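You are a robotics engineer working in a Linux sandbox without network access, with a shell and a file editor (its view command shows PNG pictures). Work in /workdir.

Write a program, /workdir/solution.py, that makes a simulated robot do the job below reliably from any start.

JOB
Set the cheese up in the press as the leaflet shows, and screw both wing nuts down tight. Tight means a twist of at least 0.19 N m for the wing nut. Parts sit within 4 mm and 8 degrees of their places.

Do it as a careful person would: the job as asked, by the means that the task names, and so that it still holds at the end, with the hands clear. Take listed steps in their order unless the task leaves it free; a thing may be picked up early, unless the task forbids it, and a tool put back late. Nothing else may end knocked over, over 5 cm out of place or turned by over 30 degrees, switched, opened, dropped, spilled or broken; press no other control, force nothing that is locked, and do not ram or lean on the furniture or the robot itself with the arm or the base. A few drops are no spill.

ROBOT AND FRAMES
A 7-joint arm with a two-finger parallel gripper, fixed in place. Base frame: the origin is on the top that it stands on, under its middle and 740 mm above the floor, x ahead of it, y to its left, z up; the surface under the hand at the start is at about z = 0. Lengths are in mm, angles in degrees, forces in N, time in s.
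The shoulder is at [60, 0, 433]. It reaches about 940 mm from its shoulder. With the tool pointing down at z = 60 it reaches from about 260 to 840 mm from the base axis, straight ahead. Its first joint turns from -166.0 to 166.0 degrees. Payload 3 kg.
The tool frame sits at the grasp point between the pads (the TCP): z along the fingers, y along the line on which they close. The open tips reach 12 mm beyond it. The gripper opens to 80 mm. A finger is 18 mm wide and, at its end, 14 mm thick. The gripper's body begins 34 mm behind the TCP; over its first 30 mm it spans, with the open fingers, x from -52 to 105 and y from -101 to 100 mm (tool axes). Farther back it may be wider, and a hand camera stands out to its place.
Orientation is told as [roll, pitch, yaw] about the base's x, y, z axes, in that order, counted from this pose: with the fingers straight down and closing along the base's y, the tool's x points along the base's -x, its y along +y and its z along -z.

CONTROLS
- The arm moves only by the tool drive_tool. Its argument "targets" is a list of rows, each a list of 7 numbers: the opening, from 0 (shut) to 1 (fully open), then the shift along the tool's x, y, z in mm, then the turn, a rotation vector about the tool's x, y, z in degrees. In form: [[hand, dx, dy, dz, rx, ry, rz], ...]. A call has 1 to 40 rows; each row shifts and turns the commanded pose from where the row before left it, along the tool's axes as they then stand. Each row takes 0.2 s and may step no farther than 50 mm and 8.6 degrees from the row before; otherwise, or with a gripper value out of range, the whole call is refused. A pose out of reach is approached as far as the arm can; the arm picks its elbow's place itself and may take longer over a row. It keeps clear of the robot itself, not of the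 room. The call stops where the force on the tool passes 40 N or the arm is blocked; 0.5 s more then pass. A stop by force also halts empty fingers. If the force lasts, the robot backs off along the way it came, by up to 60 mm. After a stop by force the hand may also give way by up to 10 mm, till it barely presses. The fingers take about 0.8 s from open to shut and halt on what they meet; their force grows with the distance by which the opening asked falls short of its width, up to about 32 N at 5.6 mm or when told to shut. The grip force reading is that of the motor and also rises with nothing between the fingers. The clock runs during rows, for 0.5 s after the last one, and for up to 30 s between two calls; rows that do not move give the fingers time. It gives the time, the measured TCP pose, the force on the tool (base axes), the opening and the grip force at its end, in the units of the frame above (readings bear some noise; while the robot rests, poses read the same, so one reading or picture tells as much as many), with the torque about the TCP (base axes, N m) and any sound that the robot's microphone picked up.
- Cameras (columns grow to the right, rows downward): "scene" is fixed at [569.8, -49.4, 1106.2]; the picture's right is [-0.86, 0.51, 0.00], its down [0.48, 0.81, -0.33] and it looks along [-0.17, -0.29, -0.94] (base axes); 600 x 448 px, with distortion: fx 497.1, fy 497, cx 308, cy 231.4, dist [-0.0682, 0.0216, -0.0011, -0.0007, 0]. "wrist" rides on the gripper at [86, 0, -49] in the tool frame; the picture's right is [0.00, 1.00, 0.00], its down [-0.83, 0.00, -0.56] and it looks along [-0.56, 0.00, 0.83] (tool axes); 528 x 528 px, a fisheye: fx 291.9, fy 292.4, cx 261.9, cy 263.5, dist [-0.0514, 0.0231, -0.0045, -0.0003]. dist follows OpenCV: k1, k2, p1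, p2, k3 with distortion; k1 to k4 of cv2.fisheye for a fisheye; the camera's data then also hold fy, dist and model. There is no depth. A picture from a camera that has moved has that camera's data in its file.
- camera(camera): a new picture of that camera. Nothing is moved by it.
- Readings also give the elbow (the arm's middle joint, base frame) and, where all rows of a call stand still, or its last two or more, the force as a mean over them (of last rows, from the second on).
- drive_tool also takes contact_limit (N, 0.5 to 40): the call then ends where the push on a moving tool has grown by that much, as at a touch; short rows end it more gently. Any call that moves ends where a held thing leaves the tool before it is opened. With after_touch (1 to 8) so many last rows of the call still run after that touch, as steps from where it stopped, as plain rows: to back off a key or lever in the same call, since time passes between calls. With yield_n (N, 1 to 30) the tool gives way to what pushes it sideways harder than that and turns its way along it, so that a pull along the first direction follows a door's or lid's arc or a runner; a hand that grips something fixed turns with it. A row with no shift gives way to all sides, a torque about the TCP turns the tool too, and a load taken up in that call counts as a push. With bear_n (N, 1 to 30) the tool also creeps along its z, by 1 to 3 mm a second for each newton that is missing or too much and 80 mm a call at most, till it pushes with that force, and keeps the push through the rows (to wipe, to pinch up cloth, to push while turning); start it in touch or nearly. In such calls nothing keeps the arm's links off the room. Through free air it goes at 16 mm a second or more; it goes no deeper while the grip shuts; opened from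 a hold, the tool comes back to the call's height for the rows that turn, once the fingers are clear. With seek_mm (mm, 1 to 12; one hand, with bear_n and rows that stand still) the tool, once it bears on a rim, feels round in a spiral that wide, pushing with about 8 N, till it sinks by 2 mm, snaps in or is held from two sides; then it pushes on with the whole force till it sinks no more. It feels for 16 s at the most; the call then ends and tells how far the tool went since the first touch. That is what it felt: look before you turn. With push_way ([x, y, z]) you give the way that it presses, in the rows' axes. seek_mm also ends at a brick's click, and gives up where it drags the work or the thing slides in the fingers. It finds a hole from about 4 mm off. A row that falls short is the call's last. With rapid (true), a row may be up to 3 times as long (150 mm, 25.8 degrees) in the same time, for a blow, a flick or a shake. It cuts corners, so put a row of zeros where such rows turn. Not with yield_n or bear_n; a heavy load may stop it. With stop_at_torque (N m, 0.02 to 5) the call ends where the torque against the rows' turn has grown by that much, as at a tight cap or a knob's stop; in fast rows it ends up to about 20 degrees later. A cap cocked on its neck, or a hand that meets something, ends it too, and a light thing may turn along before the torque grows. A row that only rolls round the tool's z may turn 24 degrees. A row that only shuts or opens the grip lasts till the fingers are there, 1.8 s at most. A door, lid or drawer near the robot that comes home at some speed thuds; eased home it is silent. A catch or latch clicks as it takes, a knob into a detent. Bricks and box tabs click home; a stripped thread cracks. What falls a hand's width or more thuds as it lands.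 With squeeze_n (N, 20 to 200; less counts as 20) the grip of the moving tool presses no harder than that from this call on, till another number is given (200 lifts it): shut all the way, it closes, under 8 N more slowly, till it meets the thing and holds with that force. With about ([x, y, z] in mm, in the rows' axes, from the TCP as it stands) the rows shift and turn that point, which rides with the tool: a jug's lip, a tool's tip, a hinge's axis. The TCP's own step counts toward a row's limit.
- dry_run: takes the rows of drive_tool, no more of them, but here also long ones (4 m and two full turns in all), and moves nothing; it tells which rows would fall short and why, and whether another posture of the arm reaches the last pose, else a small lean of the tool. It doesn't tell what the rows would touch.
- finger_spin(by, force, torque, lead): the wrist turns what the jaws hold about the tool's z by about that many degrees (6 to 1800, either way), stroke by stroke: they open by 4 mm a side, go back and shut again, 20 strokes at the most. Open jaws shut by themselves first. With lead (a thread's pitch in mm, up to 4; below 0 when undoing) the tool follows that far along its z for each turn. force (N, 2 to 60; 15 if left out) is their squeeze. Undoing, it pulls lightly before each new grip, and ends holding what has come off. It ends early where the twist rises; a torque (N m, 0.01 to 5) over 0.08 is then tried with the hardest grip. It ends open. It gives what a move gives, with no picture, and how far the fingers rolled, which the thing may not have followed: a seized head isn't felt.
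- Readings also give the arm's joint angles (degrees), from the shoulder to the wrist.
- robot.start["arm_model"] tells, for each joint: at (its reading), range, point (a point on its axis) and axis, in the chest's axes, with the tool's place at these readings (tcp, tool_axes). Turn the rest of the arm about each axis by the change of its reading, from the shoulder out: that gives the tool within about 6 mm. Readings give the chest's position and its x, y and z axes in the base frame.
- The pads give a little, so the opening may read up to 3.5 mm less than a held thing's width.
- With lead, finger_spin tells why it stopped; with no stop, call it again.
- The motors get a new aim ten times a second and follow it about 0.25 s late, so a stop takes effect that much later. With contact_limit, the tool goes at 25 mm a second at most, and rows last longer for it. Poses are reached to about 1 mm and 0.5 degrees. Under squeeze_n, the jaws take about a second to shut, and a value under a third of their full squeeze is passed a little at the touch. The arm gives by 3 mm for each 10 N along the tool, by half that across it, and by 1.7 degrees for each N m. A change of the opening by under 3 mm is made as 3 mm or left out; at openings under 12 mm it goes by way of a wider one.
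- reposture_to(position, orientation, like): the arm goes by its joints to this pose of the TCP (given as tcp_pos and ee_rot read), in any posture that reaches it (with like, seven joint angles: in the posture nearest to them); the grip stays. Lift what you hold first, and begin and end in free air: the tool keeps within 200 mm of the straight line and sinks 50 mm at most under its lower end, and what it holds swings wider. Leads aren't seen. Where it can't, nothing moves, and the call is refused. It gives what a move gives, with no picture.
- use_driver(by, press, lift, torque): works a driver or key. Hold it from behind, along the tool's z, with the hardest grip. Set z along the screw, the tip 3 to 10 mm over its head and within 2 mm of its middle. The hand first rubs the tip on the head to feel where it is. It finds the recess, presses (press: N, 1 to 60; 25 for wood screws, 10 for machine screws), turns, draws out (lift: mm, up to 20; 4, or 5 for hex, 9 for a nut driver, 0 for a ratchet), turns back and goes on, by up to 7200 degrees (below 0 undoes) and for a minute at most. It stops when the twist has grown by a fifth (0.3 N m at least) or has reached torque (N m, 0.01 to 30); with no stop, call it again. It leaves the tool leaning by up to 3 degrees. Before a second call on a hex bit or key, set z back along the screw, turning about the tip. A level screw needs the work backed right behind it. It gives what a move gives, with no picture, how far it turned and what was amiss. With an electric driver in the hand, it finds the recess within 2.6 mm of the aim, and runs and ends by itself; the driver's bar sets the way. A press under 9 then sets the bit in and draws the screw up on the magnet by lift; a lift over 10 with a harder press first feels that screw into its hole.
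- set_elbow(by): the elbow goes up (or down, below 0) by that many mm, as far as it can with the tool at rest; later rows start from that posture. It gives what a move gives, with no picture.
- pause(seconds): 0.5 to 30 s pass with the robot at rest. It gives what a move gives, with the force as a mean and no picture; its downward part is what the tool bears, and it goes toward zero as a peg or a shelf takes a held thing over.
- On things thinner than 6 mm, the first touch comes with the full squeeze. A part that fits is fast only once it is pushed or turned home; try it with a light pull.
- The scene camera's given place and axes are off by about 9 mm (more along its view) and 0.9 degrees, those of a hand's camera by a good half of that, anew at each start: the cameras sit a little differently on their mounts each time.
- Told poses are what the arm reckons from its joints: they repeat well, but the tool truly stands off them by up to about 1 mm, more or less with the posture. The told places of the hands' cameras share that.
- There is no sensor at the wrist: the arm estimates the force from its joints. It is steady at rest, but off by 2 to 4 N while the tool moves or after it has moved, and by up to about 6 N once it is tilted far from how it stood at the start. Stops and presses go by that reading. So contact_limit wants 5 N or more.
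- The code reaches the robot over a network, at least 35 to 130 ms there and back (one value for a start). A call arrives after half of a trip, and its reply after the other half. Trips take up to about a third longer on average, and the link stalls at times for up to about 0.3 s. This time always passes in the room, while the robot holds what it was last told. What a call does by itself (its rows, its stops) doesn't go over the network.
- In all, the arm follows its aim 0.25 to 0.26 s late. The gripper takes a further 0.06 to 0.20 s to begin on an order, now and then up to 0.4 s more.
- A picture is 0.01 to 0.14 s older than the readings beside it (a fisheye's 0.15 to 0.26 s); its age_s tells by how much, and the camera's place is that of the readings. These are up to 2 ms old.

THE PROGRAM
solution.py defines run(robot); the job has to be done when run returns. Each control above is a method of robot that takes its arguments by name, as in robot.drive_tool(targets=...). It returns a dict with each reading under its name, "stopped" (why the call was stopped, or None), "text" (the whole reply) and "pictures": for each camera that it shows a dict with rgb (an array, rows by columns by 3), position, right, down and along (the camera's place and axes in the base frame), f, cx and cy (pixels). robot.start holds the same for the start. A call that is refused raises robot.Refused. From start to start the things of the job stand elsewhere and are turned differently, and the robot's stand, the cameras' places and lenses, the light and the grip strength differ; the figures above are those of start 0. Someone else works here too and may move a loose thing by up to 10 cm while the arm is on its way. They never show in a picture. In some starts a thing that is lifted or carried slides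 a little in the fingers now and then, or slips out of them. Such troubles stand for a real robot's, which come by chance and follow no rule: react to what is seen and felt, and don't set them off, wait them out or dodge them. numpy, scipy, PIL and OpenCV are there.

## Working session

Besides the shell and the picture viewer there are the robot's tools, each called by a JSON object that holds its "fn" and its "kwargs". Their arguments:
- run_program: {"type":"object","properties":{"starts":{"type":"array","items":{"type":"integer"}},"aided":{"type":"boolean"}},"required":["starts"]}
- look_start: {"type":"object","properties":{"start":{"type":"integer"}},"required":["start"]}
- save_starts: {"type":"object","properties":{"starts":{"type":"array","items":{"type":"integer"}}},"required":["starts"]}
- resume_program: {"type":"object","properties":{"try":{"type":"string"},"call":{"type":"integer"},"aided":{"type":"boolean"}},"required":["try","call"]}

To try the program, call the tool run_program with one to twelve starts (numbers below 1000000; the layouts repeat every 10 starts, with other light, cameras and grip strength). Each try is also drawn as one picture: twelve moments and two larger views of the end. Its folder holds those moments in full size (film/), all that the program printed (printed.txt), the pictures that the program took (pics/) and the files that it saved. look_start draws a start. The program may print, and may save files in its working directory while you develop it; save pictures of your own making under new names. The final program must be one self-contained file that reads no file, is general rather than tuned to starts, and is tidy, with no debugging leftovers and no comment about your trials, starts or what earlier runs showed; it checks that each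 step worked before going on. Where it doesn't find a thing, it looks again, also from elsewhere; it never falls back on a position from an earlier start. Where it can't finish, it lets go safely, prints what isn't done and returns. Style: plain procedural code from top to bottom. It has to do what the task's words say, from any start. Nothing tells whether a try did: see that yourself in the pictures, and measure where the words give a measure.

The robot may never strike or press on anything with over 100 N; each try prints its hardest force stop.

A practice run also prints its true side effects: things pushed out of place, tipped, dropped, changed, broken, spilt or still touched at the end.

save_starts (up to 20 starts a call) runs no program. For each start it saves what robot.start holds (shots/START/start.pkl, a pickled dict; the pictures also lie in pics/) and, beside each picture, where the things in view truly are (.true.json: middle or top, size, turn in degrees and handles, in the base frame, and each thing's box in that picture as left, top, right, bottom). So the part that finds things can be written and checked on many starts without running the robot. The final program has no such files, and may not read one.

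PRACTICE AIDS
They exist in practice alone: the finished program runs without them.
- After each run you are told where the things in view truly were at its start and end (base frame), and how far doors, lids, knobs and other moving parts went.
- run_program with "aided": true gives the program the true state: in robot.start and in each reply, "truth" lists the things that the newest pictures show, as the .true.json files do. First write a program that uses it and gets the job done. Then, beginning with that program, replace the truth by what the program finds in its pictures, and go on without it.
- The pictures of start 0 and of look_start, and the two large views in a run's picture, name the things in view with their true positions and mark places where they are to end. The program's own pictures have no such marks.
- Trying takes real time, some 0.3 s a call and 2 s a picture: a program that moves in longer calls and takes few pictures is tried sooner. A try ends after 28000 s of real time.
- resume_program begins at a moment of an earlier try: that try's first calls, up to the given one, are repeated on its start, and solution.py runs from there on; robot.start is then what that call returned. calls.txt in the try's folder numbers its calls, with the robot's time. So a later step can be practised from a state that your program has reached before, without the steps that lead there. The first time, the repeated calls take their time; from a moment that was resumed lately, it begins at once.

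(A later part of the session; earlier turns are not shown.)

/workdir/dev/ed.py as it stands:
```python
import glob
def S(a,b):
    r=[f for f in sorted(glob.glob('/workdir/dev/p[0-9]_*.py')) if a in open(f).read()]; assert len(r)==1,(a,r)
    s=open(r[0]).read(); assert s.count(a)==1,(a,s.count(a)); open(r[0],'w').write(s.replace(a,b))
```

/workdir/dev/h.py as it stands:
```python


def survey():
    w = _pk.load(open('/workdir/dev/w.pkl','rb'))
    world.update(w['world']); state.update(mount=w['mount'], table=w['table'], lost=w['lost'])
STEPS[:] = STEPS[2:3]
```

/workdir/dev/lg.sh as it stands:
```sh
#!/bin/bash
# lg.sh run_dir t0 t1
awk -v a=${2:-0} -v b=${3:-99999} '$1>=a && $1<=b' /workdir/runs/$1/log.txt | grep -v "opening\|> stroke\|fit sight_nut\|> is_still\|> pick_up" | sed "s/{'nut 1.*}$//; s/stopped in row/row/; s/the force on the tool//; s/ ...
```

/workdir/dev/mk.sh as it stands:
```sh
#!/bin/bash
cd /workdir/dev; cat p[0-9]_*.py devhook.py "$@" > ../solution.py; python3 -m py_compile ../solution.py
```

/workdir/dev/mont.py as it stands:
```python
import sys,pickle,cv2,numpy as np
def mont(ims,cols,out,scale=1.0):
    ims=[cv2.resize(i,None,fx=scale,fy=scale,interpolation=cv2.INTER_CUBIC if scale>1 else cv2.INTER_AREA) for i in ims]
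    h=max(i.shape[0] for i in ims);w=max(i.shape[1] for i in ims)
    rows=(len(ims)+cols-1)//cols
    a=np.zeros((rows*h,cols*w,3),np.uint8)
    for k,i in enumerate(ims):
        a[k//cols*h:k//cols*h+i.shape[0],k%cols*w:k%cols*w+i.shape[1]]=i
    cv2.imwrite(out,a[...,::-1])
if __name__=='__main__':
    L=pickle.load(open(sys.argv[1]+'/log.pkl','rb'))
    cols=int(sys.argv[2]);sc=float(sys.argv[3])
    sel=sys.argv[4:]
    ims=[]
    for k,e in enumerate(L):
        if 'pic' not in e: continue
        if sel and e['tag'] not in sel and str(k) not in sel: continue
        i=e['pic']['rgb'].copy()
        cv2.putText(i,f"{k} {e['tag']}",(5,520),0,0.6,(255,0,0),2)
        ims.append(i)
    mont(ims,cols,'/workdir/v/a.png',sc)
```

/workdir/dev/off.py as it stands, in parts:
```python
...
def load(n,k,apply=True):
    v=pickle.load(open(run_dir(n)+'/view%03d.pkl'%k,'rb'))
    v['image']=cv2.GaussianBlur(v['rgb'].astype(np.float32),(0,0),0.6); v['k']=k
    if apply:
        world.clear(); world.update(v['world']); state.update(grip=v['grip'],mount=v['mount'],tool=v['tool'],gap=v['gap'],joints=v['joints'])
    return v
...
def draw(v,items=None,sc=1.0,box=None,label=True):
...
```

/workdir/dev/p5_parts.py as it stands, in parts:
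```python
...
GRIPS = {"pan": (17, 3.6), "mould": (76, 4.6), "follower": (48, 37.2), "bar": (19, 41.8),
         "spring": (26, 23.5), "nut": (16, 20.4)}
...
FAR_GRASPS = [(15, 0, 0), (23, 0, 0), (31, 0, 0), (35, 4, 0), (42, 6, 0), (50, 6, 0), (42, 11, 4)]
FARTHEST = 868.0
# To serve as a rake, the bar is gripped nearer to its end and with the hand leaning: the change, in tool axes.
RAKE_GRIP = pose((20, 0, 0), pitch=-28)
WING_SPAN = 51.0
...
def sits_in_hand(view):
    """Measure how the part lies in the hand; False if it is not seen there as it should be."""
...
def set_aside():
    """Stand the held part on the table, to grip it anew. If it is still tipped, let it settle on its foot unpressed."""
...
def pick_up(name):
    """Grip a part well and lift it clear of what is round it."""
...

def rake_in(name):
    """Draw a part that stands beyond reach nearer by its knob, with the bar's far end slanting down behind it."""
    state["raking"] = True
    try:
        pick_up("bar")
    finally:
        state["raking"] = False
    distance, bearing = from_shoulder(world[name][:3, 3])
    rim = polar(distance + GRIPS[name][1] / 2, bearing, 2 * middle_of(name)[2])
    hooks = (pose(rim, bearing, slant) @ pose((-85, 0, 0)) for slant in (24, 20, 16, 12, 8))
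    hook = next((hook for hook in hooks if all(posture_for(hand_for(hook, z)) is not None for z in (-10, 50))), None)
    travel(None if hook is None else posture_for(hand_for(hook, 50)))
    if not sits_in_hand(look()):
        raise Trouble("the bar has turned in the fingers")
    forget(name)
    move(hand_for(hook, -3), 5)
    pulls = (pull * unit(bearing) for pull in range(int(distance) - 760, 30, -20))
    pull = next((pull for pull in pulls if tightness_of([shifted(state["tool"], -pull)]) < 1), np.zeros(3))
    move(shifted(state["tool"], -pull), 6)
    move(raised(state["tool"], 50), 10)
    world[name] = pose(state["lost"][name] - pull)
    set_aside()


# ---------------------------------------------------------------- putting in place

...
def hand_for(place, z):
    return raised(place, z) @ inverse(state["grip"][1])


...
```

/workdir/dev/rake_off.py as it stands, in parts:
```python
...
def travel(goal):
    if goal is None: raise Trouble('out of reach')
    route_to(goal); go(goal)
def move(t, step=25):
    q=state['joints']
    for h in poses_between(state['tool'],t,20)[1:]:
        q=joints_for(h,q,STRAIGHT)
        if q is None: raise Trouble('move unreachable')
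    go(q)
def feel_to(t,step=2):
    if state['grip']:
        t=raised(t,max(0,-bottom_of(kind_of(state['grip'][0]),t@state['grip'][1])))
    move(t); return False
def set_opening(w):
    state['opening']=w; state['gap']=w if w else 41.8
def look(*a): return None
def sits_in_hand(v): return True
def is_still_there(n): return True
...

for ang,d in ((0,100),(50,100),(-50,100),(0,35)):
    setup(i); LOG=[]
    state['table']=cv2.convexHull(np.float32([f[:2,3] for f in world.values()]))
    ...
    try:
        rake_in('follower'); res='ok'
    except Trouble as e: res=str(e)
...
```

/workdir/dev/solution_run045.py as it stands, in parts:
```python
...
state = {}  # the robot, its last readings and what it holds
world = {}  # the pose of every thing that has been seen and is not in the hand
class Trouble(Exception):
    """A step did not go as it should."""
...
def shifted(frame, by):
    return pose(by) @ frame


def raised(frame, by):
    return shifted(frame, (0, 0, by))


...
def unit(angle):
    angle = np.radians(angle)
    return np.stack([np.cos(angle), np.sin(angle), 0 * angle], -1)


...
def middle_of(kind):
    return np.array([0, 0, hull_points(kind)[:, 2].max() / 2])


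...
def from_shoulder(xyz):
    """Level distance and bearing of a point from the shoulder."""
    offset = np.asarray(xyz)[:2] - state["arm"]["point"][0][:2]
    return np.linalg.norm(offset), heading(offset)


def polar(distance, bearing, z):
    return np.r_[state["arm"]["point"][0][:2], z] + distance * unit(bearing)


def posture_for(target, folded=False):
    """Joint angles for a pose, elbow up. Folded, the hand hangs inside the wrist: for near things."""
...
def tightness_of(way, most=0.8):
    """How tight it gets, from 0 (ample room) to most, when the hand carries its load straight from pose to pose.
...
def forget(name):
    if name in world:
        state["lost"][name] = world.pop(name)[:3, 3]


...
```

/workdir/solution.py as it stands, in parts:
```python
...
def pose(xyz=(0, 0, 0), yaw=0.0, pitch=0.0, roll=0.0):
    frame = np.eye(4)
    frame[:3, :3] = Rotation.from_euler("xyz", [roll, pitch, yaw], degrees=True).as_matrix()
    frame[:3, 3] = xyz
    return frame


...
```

```bash
cd /workdir/dev; python3 -c "
from off import *
d='/workdir/runs/053_start134'
ims=[]
for k in (11,12):
    v=load(d,k); ims.append(draw(v,None,1.0))
v=load('/workdir/runs/052_start131',12); ims.append(draw(v,None,1.0))
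mont(ims,3,'/workdir/v/a.png')"; ./lg.sh 052_start131 280 306 100 | grep look; cat p2_see.py
```

```text
 280.8 look 11 is_still_there p=[ 127.5 -396.7 98.4] rpy=[ 0.1 -28.1 109.1] gap 58.0
 289.1 look 12 grip p=[ 113.8 -356.6 17.9] rpy=[ -0.3 -27.8 109.3] gap 42.0
 304.6 look 13 rake_in p=[ 702.1 -491. 183.1] rpy=[ -0.2 -3.7 -37.4] gap 42.0
# ---------------------------------------------------------------- seeing

def view_of(reply, camera):
    view = dict(reply["pictures"][camera])
    view["told"] = np.eye(4)
    view["told"][:3] = np.array([view["right"], view["down"], view["along"], view["position"]], float).T
    view["image"] = cv2.GaussianBlur(view["rgb"].astype(np.float32), (0, 0), 0.6)
    view.update(on_hand=camera == "wrist", tool=state["tool"], gap=state["gap"])
    return view


def look(camera="wrist"):
    """Take a picture with the arm at rest."""
    note(state["robot"].pause(seconds=0.5))
    return view_of(state["robot"].camera(camera=camera), camera)


def camera_of(view, mount=None):
    if not view["on_hand"]:
        return view["told"]
    return view["told"] @ (state["mount"] if mount is None else mount)


def project(view, points, mount=None):
    camera = camera_of(view, mount)
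    x, y, z = np.moveaxis((points - camera[:3, 3]) @ camera[:3, :3], -1, 0)
    k = view["dist"]
    if view["model"] == "fisheye":
        r = np.hypot(x, y) + 1e-9
        angle = np.minimum(np.arctan2(r, z), 1.5)
        scale = angle * np.polyval([k[3], k[2], k[1], k[0], 1], angle ** 2) / r
        u, v = x * scale, y * scale
    else:
        x, y = (np.clip(c / np.maximum(z, 1), -1.2, 1.2) for c in (x, y))
        r = x * x + y * y
        scale = np.polyval([k[4], k[1], k[0], 1], r)
        u = x * scale + 2 * k[2] * x * y + k[3] * (r + 2 * x * x)
        v = y * scale + 2 * k[3] * x * y + k[2] * (r + 2 * y * y)
    return np.stack([view["f"] * u + view["cx"], view["fy"] * v + view["cy"]], -1)


def sample(image, pixels):
    pixels = pixels.astype(np.float32)
    return cv2.remap(image, pixels[..., 0], pixels[..., 1], cv2.INTER_LINEAR)


def blocked(points, eye, boxes, tubes, shrink=0.4):
    """Which of the sight lines from the points to the eye pass through these solids."""
    ray = eye - points + 1e-9
    hit = np.zeros(points.shape[:-1], bool)
    for x, y, a, b, z0, z1 in boxes:
        low, high = np.array([x - a, y - b, z0]) + shrink, np.array([x + a, y + b, z1]) - shrink
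        t0, t1 = (low - points) / ray, (high - points) / ray
        hit |= np.maximum(np.minimum(t0, t1).max(-1), 0) < np.minimum(np.maximum(t0, t1).min(-1), 1)
    for x, y, inner, outer, z0, z1 in tubes:
        t0, t1 = ((z - points[..., 2]) / ray[..., 2] for z in (z0 + shrink, z1 - shrink))
        first, last = np.maximum(np.minimum(t0, t1), 0), np.minimum(np.maximum(t0, t1), 1)
        flat, way = points[..., :2] - (x, y), ray[..., :2]
        nearest = np.clip(-(flat * way).sum(-1) / (way * way).sum(-1), first, last)
        near, r0, r1 = (np.linalg.norm(flat + t[..., None] * way, axis=-1) for t in (nearest, first, last))
        hit |= (first < last) & (near < outer - shrink) & (np.maximum(r0, r1) > inner + shrink)
    return hit


def in_sight(view, points, things):
    """Which points lie in the picture, hidden neither by the hand nor by any of the things."""
    pixels = project(view, points)
    size = np.array(view["rgb"].shape[1::-1])
    seen = ((pixels > 4) & (pixels < size - 5)).all(-1)
    eye = camera_of(view)[:3, 3]
    solids = [(frame, BOXES.get(kind_of(name), []), TUBES.get(kind_of(name), []))
              for name, frame in things.items() if name != "leaflet"]
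    if view["on_hand"]:
        seen &= np.linalg.norm(pixels - (view["cx"], view["cy"]), axis=-1) < 284
        half = view["gap"] / 2
        hand = [(0, 0, 25, 105, -110, -31)]
        for side in (-1, 1):
            hand += [(0, side * (half + 8), 10, 7.5, -12, 13), (0, side * (half + 17), 13, 14, -36, -8)]
        solids.append((view["tool"], hand, []))
    for frame, boxes, tubes in solids:
        back = inverse(frame)
        seen &= ~blocked(carry(back, points), carry(back, eye), boxes, tubes)
    return seen


LEAFLET = np.array([(-210, -96, 0), (210, -96, 0), (210, 96, 265), (-210, 96, 265)])
WING = [(9, 3.5), (21.8, 9), (25.8, 20), (22.5, 27), (15, 26.2), (8, 14)]
NUT_PARTS = [np.vstack([ring(0, 0, 0, 12, 3), ring(0, 0, 14, 9.5, 3)])[:, :3]] + [
    np.array([(side * x, y, z) for x, z in WING for y in (-2.25, 2.25)]) for side in (-1, 1)]


def silhouette(parts, eye):
    """The outer contour, seen from eye, of a thing that is made of convex parts."""
    axes = np.linalg.svd(eye[None])[2]

    def flat(points):
        local = (points - eye) @ axes.T
        return (100 * local[:, 1:] / local[:, :1]).astype(np.float32)

    loops = [part[cv2.convexHull(flat(part), returnPoints=False)[:, 0]] for part in parts]
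    edges = []
    for loop in loops:
        edge = np.vstack([segment(a, b, 1.2) for a, b in zip(loop, np.roll(loop, 1, 0))])
        others = [flat(other) for other in loops if other is not loop]
        edges.append(edge[[all(cv2.pointPolygonTest(other, tuple(spot), True) < -0.3 for other in others)
                           for spot in flat(edge[:, :3])]])
    return np.vstack(edges)


def outline(kind, frame, eye):
    """The edges that stand out when a thing is seen from eye: points of its own frame, each with its direction."""
    eye, edges = carry(inverse(frame), eye), []
    if kind == "bar" and tilt_of(frame) > 55:
        return rectangle(0, 12, 124.8, 12, np.copysign(20.8, frame[2, 1]), 3)[:, [0, 2, 1, 3, 5, 4]]

    def rim(x, y, z, radius, facing, spacing):
        """facing: 1 keeps the half toward the eye, -1 the other half, 0 all of it."""
        edge = ring(x, y, z, radius, spacing)
        outward = (edge[:, :2] - (x, y)) / radius
        edges.append(edge[facing * ((eye[:2] - edge[:, :2]) * outward).sum(1) >= 0])

    def flanks(x, y, radius, z0, z1, spacing):
        reach = np.linalg.norm(eye[:2] - (x, y))
        if reach > 1.5 * radius:
            for side in (-1, 1):
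                foot = (x, y, 0) + radius * unit(heading(eye[:2] - (x, y))
                                                 + side * np.degrees(np.arccos(radius / reach)))
                edges.append(segment(foot + (0, 0, z0), foot + (0, 0, z1), spacing))

    if kind in ("press", "bar", "board"):
        _, _, a, b, _, top = BOXES[kind][0]
        edge = rectangle(0, 0, a, b, top, 6 if kind == "press" else 3)
        outward = np.c_[edge[:, 4], -edge[:, 3]]
        if kind == "press":
            edge[((eye[:2] - edge[:, :2]) * outward).sum(1) > 0, 2] = 0
        edges.append(edge)
    if kind == "press":
        for x in (-ROD_X, ROD_X):
            flanks(x, 0, 5, 60, ROD_TOP - 4, 6)
            rim(x, 0, ROD_TOP - 0.7, 4.8, -1, 1.5)
    elif kind == "bar":
        for x in (-ROD_X, ROD_X):
            rim(x, 0, 24, 6, 0, 1)
    elif kind == "spring":
        for z, facing in ((36, -1 if eye[2] > 36 else 1), (0, -1 if eye[2] < 0 else 1)):
            rim(0, 0, z, 12, facing, 0.8)
            if facing < 0 and abs(eye[2] - z) > 0.25 * np.linalg.norm(eye[:2]):
                rim(0, 0, z, 6.4, 0, 0.8)
        flanks(0, 0, 12, 0, 36, 0.8)
    elif kind == "pan":
        rim(0, 0, 20.5, 68.6, 0, 4)
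        rim(0, 0, 4.2, 64.8, -1, 4)
        flanks(0, 0, 68.3, 0, 20, 4)
    elif kind == "mould":
        rim(0, 0, 86, 52.7, -1, 3.5)
        rim(0, 0, 86, 49.5, 1, 3.5)
        rim(0, 0, 0, 59.5, 1, 3.5)
        flanks(0, 0, 52.7, 30, 85, 3.5)
    elif kind == "follower":
        rim(0, 0, 60, 18.8, 0, 2)
        rim(0, 0, 14, 47, 0, 3)
        rim(0, 0, 1, 47, 1, 3)
        flanks(0, 0, 18.8, 18, 58, 3)
    elif kind == "cheese":
        rim(0, 0, 41, 50, -1, 4)
        rim(0, 0, 3, 50, 1, 4)
    elif kind == "nut":
        edges.append(silhouette(NUT_PARTS, eye))
    elif kind == "leaflet":
        edges += [segment(a, b, 10) for a, b in zip(LEAFLET, np.roll(LEAFLET, 1, 0))]
    return np.vstack(edges)


def visible_edges(name, frame, view):
    edges = outline(kind_of(name), frame, camera_of(view)[:3, 3])
    things = {**world, name: frame}
    if kind_of(name) == "nut":
        del things[name]
    if state["grip"] and state["grip"][0] != name:
        things[state["grip"][0]] = view["tool"] @ state["grip"][1]
    return edges[in_sight(view, carry(frame, edges[:, :3]), things)]


def edge_profiles(view, frame, edges, offsets):
    """Where the edges fall in the picture, their normals, and the contrast at offsets along those."""
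    pixels = project(view, carry(frame, edges[:, :3]))
    along = project(view, carry(frame, edges[:, :3] + 0.2 * edges[:, 3:])) - pixels
    along /= np.linalg.norm(along, axis=1)[:, None] + 1e-9
    normal = np.c_[-along[:, 1], along[:, 0]]
    spots = pixels[:, None] + offsets[:, None] * normal[:, None]
    step = sum(sign * sample(view["image"], spots + (sign * 0.5 * normal + aside * along)[:, None])
               for sign in (-1, 1) for aside in (-1, 0, 1))
    return pixels, normal, np.linalg.norm(step, axis=2) / 3


def match_edges(view, frame, edges, reach):
    """The picture's edge next to each edge point: its place, its normal and whether there is one."""
    offsets = np.arange(-reach - 0.5, reach + 0.6, 0.5)
    pixels, normal, contrast = edge_profiles(view, frame, edges, offsets)
    peak = (contrast[:, 1:-1] >= contrast[:, :-2]) & (contrast[:, 1:-1] > contrast[:, 2:])
    best = np.argmax(peak * contrast[:, 1:-1] * np.exp(-0.5 * (offsets[1:-1] / reach) ** 2), axis=1)
    rows = np.arange(len(edges))
    before, top, after = (contrast[rows, best + i] for i in range(3))
    offset = offsets[best + 1] + 0.25 * np.clip((before - after) / (before - 2 * top + after - 1e-9), -1, 1)
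    return pixels + offset[:, None] * normal, normal, peak[rows, best] & (top > 6)


# How far (x, y, z, and turns about them) a pose may be expected to lie from its first guess.
STANDING = (20, 20, 0, 0, 0, 10)
FREE = (8, 8, 8, 8, 8, 8)
# How far, in pixels, edges are looked for in each round of a fit while the camera's true place is not known.
WIDE = (12, 8, 5, 3, 2, 1.5)
UNCALIBRATED = {"spread": (20, 20, 10, 1.5, 1.5, 10), "reaches": WIDE}


def fit(name, guess, views, spread=STANDING, reaches=(5, 3, 2, 1.5), pivot=None, near=None, calibrate=False):
    """Fit a thing's outline to the pictures. Returns its pose and the share of edge points that agree.

    The spread is counted in the axes of pivot, or of the thing. With near, only the edges close to
    that point of the thing count. With calibrate, the wrist camera's place on its mount is fitted too.
    """
    spread = np.r_[spread, np.array([8, 8, 8, 1, 1, 0]) * calibrate]
    spread[5] *= kind_of(name) not in ROUND
    pivot = guess if pivot is None else pivot
    from_pivot, first_mount = inverse(pivot) @ guess, state["mount"]

    def poses(values):
        return pivot @ nudge(spread[:6] * values[:6]) @ from_pivot, first_mount @ nudge(spread[6:] * values[6:])

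    def misfit(values, matches):
        frame, mount = poses(values)
        return np.concatenate([((project(view, carry(frame, points), mount) - spots) * normal).sum(1)
                               for view, points, spots, normal in matches] + [0.5 * values])

    frame, change, share = guess, np.zeros(12), 0.0
    for reach in reaches:
        matches, count = [], 0
        for view in views:
            edges = visible_edges(name, frame, view)
            if near is not None:
                edges = edges[np.linalg.norm(edges[:, :3] - near, axis=1) < 45]
            count += len(edges)
            if len(edges):
                spots, normal, found = match_edges(view, frame, edges, reach)
                matches.append((view, edges[found, :3], spots[found], normal[found]))
        if sum(len(match[1]) for match in matches) < 10:
            return guess, 0.0
        result = least_squares(misfit, change, args=(matches,), loss="cauchy", f_scale=max(0.4, reach / 4),
                               max_nfev=25)
        change = result.x
        frame, state["mount"] = poses(change)
        share = (abs(result.fun[:-12]) < 0.8).sum() / max(count, 50 if near is None else 15)
    return frame, share


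def fit_near(name, guess, views, spread, pivot=None, near=None, trust=0.0):
    """The best of several fits, begun to all sides of the guess. With trust, a fit that keeps to it is preferred."""
    pivot = guess if pivot is None else pivot
    starts = [np.zeros(6)] + [side * 0.8 * step for step in np.diag(spread) if step.max() > 2 for side in (-1, 1)]
    fits = [fit(name, pivot @ nudge(start) @ inverse(pivot) @ guess, views, spread, reaches, pivot, near)
            for start in starts for reaches in ((3, 2, 1.5), (10, 6, 4, 2.5, 1.5))]
    changes = np.array([angle_between(guess, frame) + distance_between(guess, frame) for frame, _ in fits])
    return fits[np.argmax([share for _, share in fits] - 0.005 * changes - trust * np.minimum(changes / 6, 1))]
```

View /workdir/v/a.png

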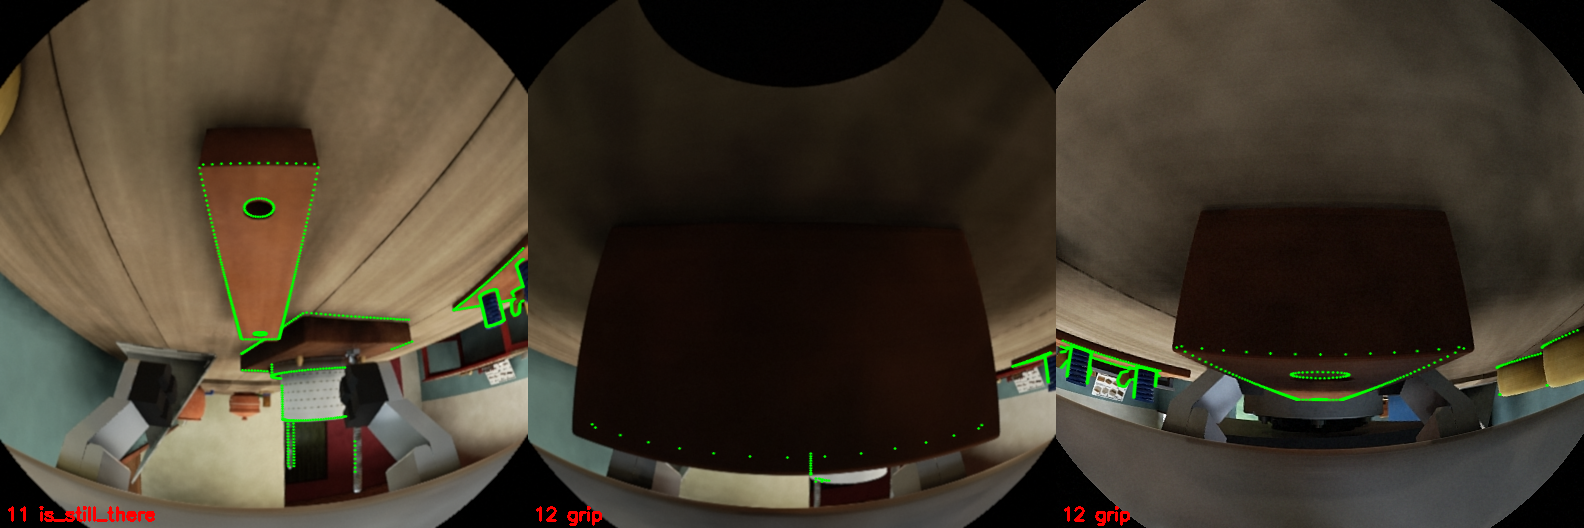

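```bash
cd /workdir/dev; python3 - <<'EOF'
from ed import S
S('''RAKE_GRIP = pose((20, 0, 0), pitch=-28)''','''RAKE_GRIP = pose((-113, 0, 0), pitch=32)''')
S('''pose((-85, 0, 0)) for slant in (24, 20, 16, 12, 8))''','''pose((-85, 0, 0), 180) for slant in (24, 20, 16, 12))''')
EOF
sed -i "s/res='ok'/res='ok'; res+=' '+str(SL)/; s/^def set_opening/SL=[]\ndef sits_in_hand_(v): SL.append(round(tilt_of(state['tool']@state['grip'][1]))); return True\ndef set_opening/; s/^def sits_in_hand(v): return True/sits_in_hand=sits_in_hand_/; s/setup(i); LOG=\[\]/setup(i); LOG=[]; SL.clear()/; s/((0,100),(50,100),(-50,100),(0,35))/((0,100),(50,100),(-50,100))/" rake_off.py; seq 0 9 | OMP_NUM_THREADS=1 timeout 560 xargs -P2 -I{} sh -c 'python3 rake_off.py {} > /tmp/rk{}.txt 2>&1'; cat /tmp/rk?.txt | cut -c1-100 | tail -40; ./mk.sh h.py; sed -i 's/for slant in (24, 20, 16, 12))/for slant in (12,))/' ../solution.py
```

```text
   0 0 100 r=934 ok [0, 24] ['aside', 'aside'] -> 760 6s bar p=[ 558.96 -423.63    0.  ] rpy=[  0.  
   0 50 100 r=902 ok [0, 24] ['aside', 'aside'] -> 761 6s bar p=[ 623.38 -464.92    0.  ] rpy=[  0. 
   0 -50 100 r=902 ok [0, 24] ['aside', 'aside'] -> 761 10s bar p=[ 521.36 -349.94    0.  ] rpy=[  0
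   1 0 100 r=940 ok [0, 24] ['aside', 'aside'] -> 761 7s bar p=[ 534.81 -334.59    0.  ] rpy=[  0.  
   1 50 100 r=907 ok [0, 24] ['aside', 'aside'] -> 760 4s bar p=[ 570.89 -407.54    0.  ] rpy=[  0. 
   1 -50 100 r=907 ok [0, 24] ['aside', 'aside'] -> 780 3s bar p=[ 658.28 -481.97    0.  ] rpy=[  0.
   2 0 100 r=955 ok [0, 20] ['aside', 'aside'] -> 760 4s bar p=[690.63  78.7    0.  ] rpy=[  0.     
   2 50 100 r=923 ok [0, 24] ['aside', 'aside'] -> 761 5s bar p=[741.83 106.29   0.  ] rpy=[  0.    
   2 -50 100 r=923 ok [0, 24] ['aside', 'aside'] -> 761 2s bar p=[759.95 141.2    0.  ] rpy=[   0.  
   3 0 100 r=914 ok [0, 24] ['aside', 'aside'] -> 760 6s bar p=[ 584.7  -266.64    0.  ] rpy=[  0.  
   3 50 100 r=882 ok [0, 24] ['aside', 'aside'] -> 761 6s bar p=[ 586.62 -244.67    0.  ] rpy=[  0. 
   3 -50 100 r=882 ok [0, 24] ['aside', 'aside'] -> 781 8s bar p=[ 715.04 -388.81    0.  ] rpy=[  0.
   4 0 100 r=948 ok [0, 20] ['aside', 'aside'] -> 760 6s bar p=[ 527.4 -429.     0. ] rpy=[  0.     
   4 50 100 r=916 ok [0, 24] ['aside', 'aside'] -> 761 5s bar p=[ 566.13 -444.89    0.  ] rpy=[  0. 
   4 -50 100 r=916 ok [0, 24] ['aside', 'aside'] -> 761 3s bar p=[ 609.05 -413.45    0.  ] rpy=[  0.
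   5 0 100 r=916 ok [0, 24] ['aside', 'aside'] -> 760 5s bar p=[700.96 -19.69   0.  ] rpy=[  0.     
   5 50 100 r=884 ok [0, 24] ['aside', 'aside'] -> 761 7s bar p=[758.03  11.09   0.  ] rpy=[  0.    
   5 -50 100 r=884 ok [0, 24] ['aside', 'aside'] -> 781 5s bar p=[719.77  38.02   0.  ] rpy=[  0.   
   6 0 100 r=891 ok [0, 24] ['aside', 'aside'] -> 761 8s bar p=[701.05   3.72   0.  ] rpy=[  0.     
   6 50 100 r=859 ok [0, 24] ['aside', 'aside'] -> 761 6s bar p=[754.95  36.09   0.  ] rpy=[  0.    
   6 -50 100 r=859 ok [0, 24] ['aside', 'aside'] -> 761 7s bar p=[790.97  61.05   0.  ] rpy=[  0.   
   7 0 100 r=951 ok [0, 20] ['aside', 'aside'] -> 760 6s bar p=[688.92  88.24   0.  ] rpy=[  0.     
   7 50 100 r=919 ok [0, 24] ['aside', 'aside'] -> 761 5s bar p=[739.28 115.95   0.  ] rpy=[  0.    
   7 -50 100 r=919 ok [0, 24] ['aside', 'aside'] -> 761 3s bar p=[759.07 150.62   0.  ] rpy=[   0.  
   8 0 100 r=959 ok [0, 20] ['aside', 'aside'] -> 760 3s bar p=[583.57 217.1    0.  ] rpy=[  0.     
   8 50 100 r=927 ok [0, 24] ['aside', 'aside'] -> 761 5s bar p=[628.31 213.06   0.  ] rpy=[  0.    
   8 -50 100 r=927 ok [0, 24] ['aside', 'aside'] -> 781 6s bar p=[799.01 225.03   0.  ] rpy=[   0.  
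   9 0 100 r=949 ok [0, 20] ['aside', 'aside'] -> 781 8s bar p=[808.81  64.57   0.  ] rpy=[  0.     
   9 50 100 r=916 ok [0, 24] ['aside', 'aside'] -> 760 9s bar p=[640.15  93.89   0.  ] rpy=[  0.    
   9 -50 100 r=916 ok [0, 24] ['aside', 'aside'] -> 780 9s bar p=[835.86  34.34   0.  ] rpy=[  0.   
```

{"fn": "resume_program", "kwargs": {"try": "045_start134", "call": 231, "aided": true}}

```text
start 134: the program ran to its end; ended at 606 s after 154 calls; force stops 0; side effects: none; picture: runs/054_start134/film.png
truly, at the start (base frame, mm): press base middle [347.0, -440.0, 110.0], turned 126.0 degrees; whey pan middle [524.0, -646.0, 10.0], turned 122.0 degrees; cheese mould middle [594.0, -377.0, 43.0], turned 127.0 degrees; wooden follower middle [700.0, -557.0, 30.0], turned 119.0 degrees; press bar middle [90.0, -274.0, 12.0], turned 145.0 degrees; press spring middle [285.0, -176.0, 28.0], turned 153.0 degrees; press spring middle [214.0, -139.0, 28.0], turned 153.0 degrees; wing nut middle [319.0, -120.0, 24.0], turned 153.0 degrees; wing nut middle [239.0, -79.0, 24.0], turned 153.0 degrees; peg board middle [263.0, -131.0, 10.0], turned 153.0 degrees
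truly, at the end (base frame, mm): press base middle [347.0, -440.0, 110.0], turned 126.0 degrees; whey pan middle [349.0, -441.0, 42.0], turned 98.0 degrees; cheese mould middle [347.0, -441.0, 78.0], turned 120.0 degrees; wooden follower middle [347.0, -440.0, 118.0], turned 120.0 degrees; press bar middle [520.0, -402.0, 12.0], turned -76.0 degrees; press spring middle [285.0, -176.0, 28.0], turned 153.0 degrees; press spring middle [214.0, -139.0, 28.0], turned 153.0 degrees; wing nut middle [319.0, -120.0, 24.0], turned 153.0 degrees; wing nut middle [239.0, -79.0, 24.0], turned 153.0 degrees
Mishap: the follower cannot be reached.
The cheese is set up in the press and both wing nuts are tight.
```

```bash
cd /workdir/dev; ./lg.sh 054_start134 455 580 230 | grep -v "travelled\|find_fallen\|look_round\|circle" | head -40;  python3 -c "
from off import *
d='/workdir/runs/054_start134'
ims=[]
for k in (12,13,14):
    v=load(d,k); ims.append(draw(v,None,0.8))
mont(ims,3,'/workdir/v/a.png')"
```

```text
 455.7 > grip bar 
 467.5 look 11 is_still_there p=[ 160. -374.6 95.6] rpy=[ 0.1 31.9 -35.1] gap 57.7
 467.5 find bar 140 p=[ 60.3 -304.9 0. ] rpy=[ 0. 0. 144.7] 0.97 0.56 0.72 0.66 0.49 TRUE [60.0, -304.0, 12.0] foot 0.0 yaw 145.0 tilt 0
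 472.5 drive feel_to 10 : p=[121.0, -347.5, 19.8] rot=[0.1, 32.2, -35.1] F=[-0.2, 0.3, -1.5] gap=64.7 q=[-50, 43, -19, 138, -8, 29, -24] 
 475.3 look 12 grip p=[ 121.1 -347.3 19.5] rpy=[ -0.1 32.1 -35.3] gap 41.7
 475.3 fit_near sits_in_hand bar p=[ 60.2 -304. 1. ] rpy=[ -0.1 -0.1 -35.4] 0.86 change p=[-0.6 0.7 1.1] rpy=[-0.1 -0. -0.2] TRUE [60.0, -304.0, 12.0] foot 0.0 yaw 145.0 tilt 0
 489.9 look 13 rake_in p=[ 632. -508.9 161.3] rpy=[ 0.3 20.3 138.7] gap 41.7
 489.9 fit_near sits_in_hand bar p=[ 683.8 -555.6 127.9] rpy=[ 0.3 -12.1 138.2] 0.90 change p=[-0.5 0.4 0.1] rpy=[-0.1 -0.2 -0.1] TRUE [686.0, -557.0, 138.0] foot 100.0 yaw -42.0 tilt 12
 500.5 > set_aside 
 500.5 way_aside tight 0.16 lift 18 to p=[ 502.5 -329.2 18. ] rpy=[ 0.1 32.4 103.6] q [1, 61, -24, 124, 30, -18, -142]
 507.3 > set_down 128.98976741920802 
 516.9 drive feel_to 43 : p=[502.6, -329.0, 19.6] rot=[-0.1, 32.5, 103.5] F=[1.1, -2.7, -0.1] gap=41.7 q=[2, 62, -26, 125, 23, -18, -135] row 2: touch
 517.9 drive feel_to 4 : p=[502.7, -328.7, 19.4] rot=[-0.1, 32.5, 103.5] F=[0.2, -0.7, 2.9] gap=41.7 q=[2, 62, -26, 125, 23, -18, -134] row 2: touch
 523.4 > grip follower 
 530.0 look 14 is_still_there p=[ 628.5 -505.1 138.7] rpy=[ 0.2 0. 30.1] gap 57.7
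 530.0 find follower 140 p=[ 648.5 -519.9 0. ] rpy=[0. 0. 0.] 0.9 0.1 0.13 0.13 TRUE [647.0, -519.0, 30.0] foot 0.0 yaw 130.0 tilt 0
 530.0 > search_for follower 
 549.6 look 18 is_still_there p=[ 635.8 -499.2 135.3] rpy=[ 0. 15.1 120.2] gap 57.7
 549.6 find follower 140 p=[ 647.6 -519.1 0. ] rpy=[0. 0. 0.] 0.78 0.06 0.06 0.06 TRUE [647.0, -519.0, 30.0] foot 0.0 yaw 130.0 tilt 0
 554.9 drive feel_to 11 : p=[646.9, -519.1, 48.6] rot=[0.0, 14.8, 120.2] F=[1.3, -2.0, 0.8] gap=60.8 q=[-39, 72, -3, 65, -4, 29, -156] 
 557.0 > set_aside 
 557.0 way_aside tight 0.00 lift 18 to p=[ 646.8 -488.8 47.6] rpy=[ 0.1 14.8 120.2] q [-36, 68, -4, 73, -5, 25, -154]
 560.6 > set_down 28.500000000000014 
 563.0 drive feel_to 10 : p=[647.7, -489.2, 48.1] rot=[0.1, 14.8, 120.2] F=[0.4, -1.9, 1.4] gap=37.1 q=[-37, 68, -3, 73, -6, 26, -153] row 9: touch
 564.2 drive feel_to 4 : p=[647.7, -489.1, 48.1] rot=[0.1, 14.8, 120.2] F=[1.1, -1.1, 2.2] gap=37.1 q=[-37, 68, -3, 73, -6, 25, -153] row 3: touch
 567.1 > grip follower 
 569.8 look 19 is_still_there p=[ 648.4 -488.9 138.4] rpy=[ 0.1 0.2 90.4] gap 53.0
 569.8 find follower 140 p=[ 648.4 -489.3 0. ] rpy=[0. 0. 0.] 0.81 0.04 0.09 0.11 TRUE [648.0, -490.0, 30.0] foot 0.0 yaw 130.0 tilt 0
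 575.1 drive feel_to 11 : p=[648.8, -489.9, 47.2] rot=[0.1, 0.0, 90.2] F=[0.9, -2.2, 0.3] gap=60.1 q=[-40, 76, 0, 53, 0, 51, -130] 
 577.9 look 20 grip p=[ 648.5 -489.6 47.1] rpy=[ 0.1 0. 90.2] gap 37.4
 577.9 fit_near sits_in_hand follower p=[ 648.4 -489.2 0.7] rpy=[ 0. -0.4 90.2] 0.68 change p=[ 0.1 -0. 0.7] rpy=[ 0. -0.4 -0. ] TRUE [648.0, -490.0, 30.0] foot 0.0 yaw 130.0 tilt 0
```

View /workdir/v/a.png

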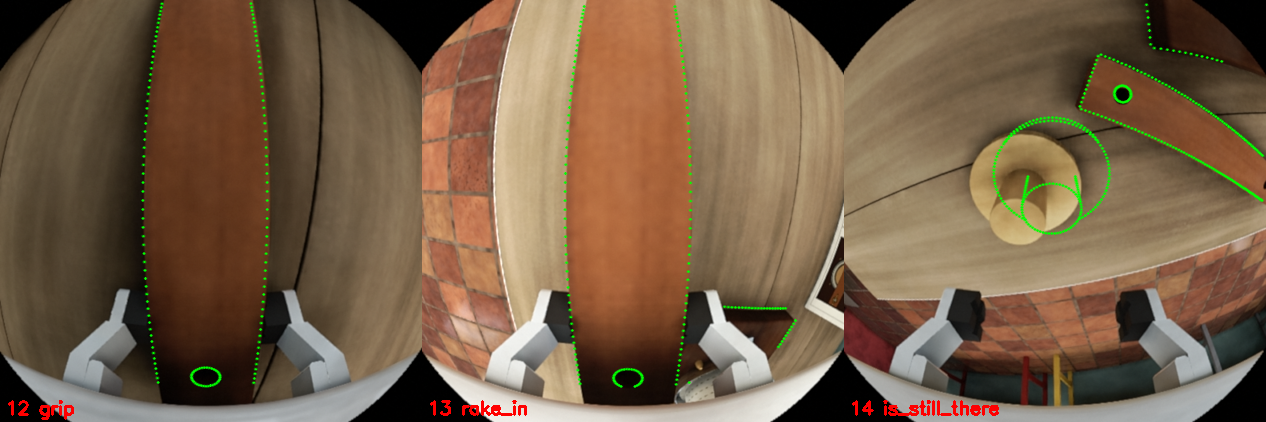

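```bash
cd /workdir/dev; python3 - <<'EOF'
from ed import S
s=open('p5_parts.py').read()
a=s.index('def rake_in'); b=s.index('# ---------------------------------------------------------------- putting in place')
s=s[:a]+'''def rake_in(name):
    """Draw a part that stands beyond reach nearer by its knob, with the bar's far end slanting down behind it."""
    state["raking"] = True
    try:
        pick_up("bar")
    finally:
        state["raking"] = False
    distance, bearing = from_shoulder(world[name][:3, 3])
    knob_edge = polar(distance + GRIPS[name][1] / 2, bearing, 2 * middle_of(name)[2])
    hook = pose(knob_edge, bearing, pitch=18) @ pose((-85, 0, 0), 180)
    travel(posture_for(hand_for(hook, 50)))
    if not sits_in_hand(look()):
        raise Trouble("the bar has turned in the fingers")
    forget(name)
    feel_to(hand_for(hook, -3), 5)
    pulls = (-length * unit(bearing) for length in range(int(distance) - 760, 30, -20))
    pull = next((pull for pull in pulls if tightness_of([shifted(state["tool"], pull)]) < 1), np.zeros(3))
    move(shifted(state["tool"], pull), 6)
    move(raised(state["tool"], 50), 10)
    world[name] = pose(state["lost"][name] + pull)
    set_aside()


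'''+s[b:]
open('p5_parts.py','w').write(s)
S('''FARTHEST = 868.0
# To serve as a rake, the bar is gripped nearer to its end and with the hand leaning: the change, in tool axes.
RAKE_GRIP''','''# Beyond this distance from the shoulder the follower is raked in with the bar, which is then gripped near its end
# with the hand leaning: this is the change from its usual grip, in tool axes.
FARTHEST = 862.0
RAKE_GRIP''')
EOF
seq 0 9 | OMP_NUM_THREADS=1 timeout 560 xargs -P2 -I{} sh -c 'python3 rake_off.py {} > /tmp/rk{}.txt 2>&1'; cat /tmp/rk?.txt | cut -c1-66 | paste - - - | sed 's/  */ /g; s/\[0, 18\] \[.aside., .aside.\]//g'; cat p[0-9]_*.py > ../solution.py; cd ..; python3 -m py_compile solution.py; diff dev/solution_run045.py solution.py; awk 'length>120' solution.py
```

```text
 0 0 100 r=934 ok  -> 760 5s bar p=[ 5	 0 50 100 r=902 ok  -> 761 5s bar p=[ 	 0 -50 100 r=902 ok  -> 761 7s bar p=[
 1 0 100 r=940 ok  -> 761 4s bar p=[ 5	 1 50 100 r=907 ok  -> 760 4s bar p=[ 	 1 -50 100 r=907 ok  -> 800 2s bar p=[
 2 0 100 r=955 ok  -> 760 3s bar p=[68	 2 50 100 r=923 ok  -> 761 3s bar p=[7	 2 -50 100 r=923 ok  -> 761 2s bar p=[
 3 0 100 r=914 ok  -> 780 5s bar p=[ 5	 3 50 100 r=882 ok  -> 761 4s bar p=[ 	 3 -50 100 r=882 ok  -> 801 6s bar p=[
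 4 0 100 r=948 ok  -> 760 4s bar p=[ 5	 4 50 100 r=916 ok  -> 761 4s bar p=[ 	 4 -50 100 r=916 ok  -> 781 2s bar p=[
 5 0 100 r=916 ok  -> 760 4s bar p=[69	 5 50 100 r=884 ok  -> 761 5s bar p=[7	 5 -50 100 r=884 ok  -> 801 4s bar p=[
 6 0 100 r=891 ok  -> 761 5s bar p=[69	 6 50 100 r=859 ok  -> 761 5s bar p=[7	 6 -50 100 r=859 ok  -> 781 6s bar p=[
 7 0 100 r=951 ok  -> 760 5s bar p=[68	 7 50 100 r=919 ok  -> 761 4s bar p=[8	 7 -50 100 r=919 ok  -> 761 3s bar p=[
 8 0 100 r=959 ok  -> 760 3s bar p=[58	 8 50 100 r=927 ok  -> 761 4s bar p=[6	 8 -50 100 r=927 ok  -> 801 3s bar p=[
 9 0 100 r=949 ok  -> 781 6s bar p=[80	 9 50 100 r=916 ok  -> 780 8s bar p=[6	 9 -50 100 r=916 ok  -> 800 8s bar p=[
486c486
<     state.update(robot=robot, opening=80.0, grip=None, mount=np.eye(4), lost={}, barred=[],
---
>     state.update(robot=robot, opening=80.0, grip=None, mount=np.eye(4), lost={}, barred=[], raking=False,
1129,1130c1129,1133
< FAR_GRASPS = [(15, 0, 0), (23, 0, 0), (31, 0, 0), (35, 4, 0), (42, 6, 0), (50, 6, 0),
<               (42, 11, 4), (42, 16, 8), (42, 20, 11), (42, 23, 13.5)]
---
> FAR_GRASPS = [(15, 0, 0), (23, 0, 0), (31, 0, 0), (35, 4, 0), (42, 6, 0), (50, 6, 0), (42, 11, 4)]
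> # Beyond this distance from the shoulder the follower is raked in with the bar, which is then gripped near its end
> # with the hand leaning: this is the change from its usual grip, in tool axes.
> FARTHEST = 862.0
> RAKE_GRIP = pose((-113, 0, 0), pitch=32)
1210a1214
>     hands = [hand @ RAKE_GRIP for hand in hands] if state["raking"] else hands
1276a1281
>     """Let the held part go, and return its name."""
1279a1285
>     return name
1337d1342
<     name = state["grip"][0]
1339c1344
<     release()
---
>     name = release()
1370a1376,1398
> def rake_in(name):
>     """Draw a part that stands beyond reach nearer by its knob, with the bar's far end slanting down behind it."""
>     state["raking"] = True
>     try:
>         pick_up("bar")
>     finally:
>         state["raking"] = False
>     distance, bearing = from_shoulder(world[name][:3, 3])
>     knob_edge = polar(distance + GRIPS[name][1] / 2, bearing, 2 * middle_of(name)[2])
>     hook = pose(knob_edge, bearing, pitch=18) @ pose((-85, 0, 0), 180)
>     travel(posture_for(hand_for(hook, 50)))
>     if not sits_in_hand(look()):
>         raise Trouble("the bar has turned in the fingers")
>     forget(name)
>     feel_to(hand_for(hook, -3), 5)
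>     pulls = (-length * unit(bearing) for length in range(int(distance) - 760, 30, -20))
>     pull = next((pull for pull in pulls if tightness_of([shifted(state["tool"], pull)]) < 1), np.zeros(3))
>     move(shifted(state["tool"], pull), 6)
>     move(raised(state["tool"], 50), 10)
>     world[name] = pose(state["lost"][name] + pull)
>     set_aside()
> 
> 
1514c1542
<         release()
---
>         forget(release())
1539a1568,1569
>     if name == "follower" and from_shoulder(world[name][:3, 3])[0] > FARTHEST:
>         rake_in(name)
```

```bash
cd /workdir/dev; grep -n "back_off" p[0-9]_*.py; cat p6_nuts.py; cp ../solution.py solution_rake1.py; md5sum ../solution.py
```

```text
p5_parts.py:417:def back_off():
p5_parts.py:435:    back_off()
# ---------------------------------------------------------------- the wing nuts

PITCH = 1.5
NUT_GRIP = GRIPS["nut"][0]
WINGS_CLEAR = 64.0
FIRST_TURN = 240.0


def winding(place):
    """How far the hand is turned back from pointing away from the shoulder."""
    return wrap(heading(state["tool"][:3, 1]) - 90 - from_shoulder(place)[1] - 60) + 60


def roll(angle, rate, pitch=0.0, **options):
    """Turn the hand about its own axis, clockwise from above. Returns why it stopped, or None."""
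    count = int(abs(angle) / rate) + 1
    return drive([[0, 0, pitch * angle / 360 / count, 0, 0, angle / count]] * count, **options)


def leave_nut():
    set_opening(WINGS_CLEAR)
    rise_to(ROD_TOP + 60)


def start_thread(name, place):
    """Set the aimed nut on its rod, turn it into the thread and try it with a light pull."""
    if not feel_to(hand_for(place, ROD_TOP - 8), 0.7):
        raise Trouble("the nut did not meet its rod")
    roll(FIRST_TURN, 15, bear_n=5)
    if not drive([[0, 0, -0.7, 0, 0, 0]] * 8, contact_limit=7):
        raise Trouble("the nut did not take the thread")
    release()
    world[name] = place @ pose((0, 0, ROD_TOP - 3), -FIRST_TURN)
    leave_nut()


def sight_nut(name):
    """Look at a nut on its rod, note how its wings stand and return the height of its foot."""
    leave_nut()
    place = world[name][:3, 3]
    travel(posture_for(hand_pose(place + (0, 0, 75), from_shoulder(place)[1] + 30) @ pose((-35, 0, 0))))
    view = look()
    check_press(view)
    fits = [fit(name, world[name] @ pose(yaw=turn), [view], (2, 2, 3, 0, 0, 10), (8, 5, 3, 2, 1.5))
            for turn in range(0, 180, 20)]
    frame, share = max(fits, key=lambda found: found[1])
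    if share < 0.4:
        raise Trouble("a nut is not seen on its rod")
    if np.linalg.norm(frame[:2, 3] - place[:2]) > 2.5:
        place = frame[:3, 3]
    world[name] = pose(place, heading(frame[:3, 0]))
    return frame[2, 3]


def take_hold(name):
    """Wind the open hand back as far as the wings allow, and shut it on the nut's hub."""
    place = world[name][:3, 3]
    bearing = from_shoulder(place)[1]
    back = (heading(world[name][:3, 0]) - bearing) % 180
    hand = hand_pose(place + (0, 0, NUT_GRIP), bearing + back)
    set_opening(WINGS_CLEAR)
    roll(winding(place) - back, 24)
    if state["tool"][2, 3] > hand[2, 3] + 10:
        move(raised(hand, 30))
        if feel_to(hand, 5):
            raise Trouble("the fingers met something above a nut")
    move(hand)
    set_opening(0)
    if state["gap"] < 12:
        raise Trouble("the fingers did not close on a nut")


def stroke(name, rate, torque):
    """Turn the gripped nut on to the end of the hand's range. True if the twist stopped it."""
    place, first = world[name][:3, 3], state["tool"][:3, 3]
    before = winding(place)
    stopped = roll(before + 45, rate, PITCH, stop_at_torque=torque)
    turned = before - winding(place)
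    state["turned"][name] += turned
    world[name] = raised(world[name], -PITCH * turned / 360) @ pose(yaw=-turned)
    if turned > 150:
        world[name][:2, 3] += 0.5 * ((first + state["tool"][:3, 3]) / 2 - place)[:2]
    return bool(stopped)


def is_tight():
    """Ease off and turn on again, twice: a tight nut stops the hand each time within a few degrees."""
    for _ in range(2):
        roll(-3, 1.5)
        if not roll(14, 1.0, stop_at_torque=0.42):
            return False
    return True


def run_down(name):
    """Run a nut down quickly, meet its seat slowly and tighten it."""
    take_hold(name)
    for _ in range(30):
        quick = state["turned"][name] + winding(world[name][:3, 3]) + 45 < 1850
        if stroke(name, *((15, 0.55) if quick else (2.5, 0.5))):
            before = winding(world[name][:3, 3])
            if is_tight():
                return
            world[name] = world[name] @ pose(yaw=winding(world[name][:3, 3]) - before)
        if winding(world[name][:3, 3]) < -40:
            take_hold(name)
    raise Trouble("a nut does not come tight")


def screw_down(name):
    """Tighten a nut and see that it has come all the way down; after a mishap, try again."""
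    for attempt in range(4):
        try:
            if attempt:
                leave_nut()
                locate_press()
            sight_nut(name)
            run_down(name)
            if sight_nut(name) < SEATS["nut"][0] + 4.5:
                return
            raise Trouble("a nut binds above its seat")
        except Trouble as trouble:
            print(f"Mishap: {trouble}.")
    raise Trouble("a nut could not be screwed down")


4d340b46269a5ebb2efb88a17db015f5  ../solution.py
```

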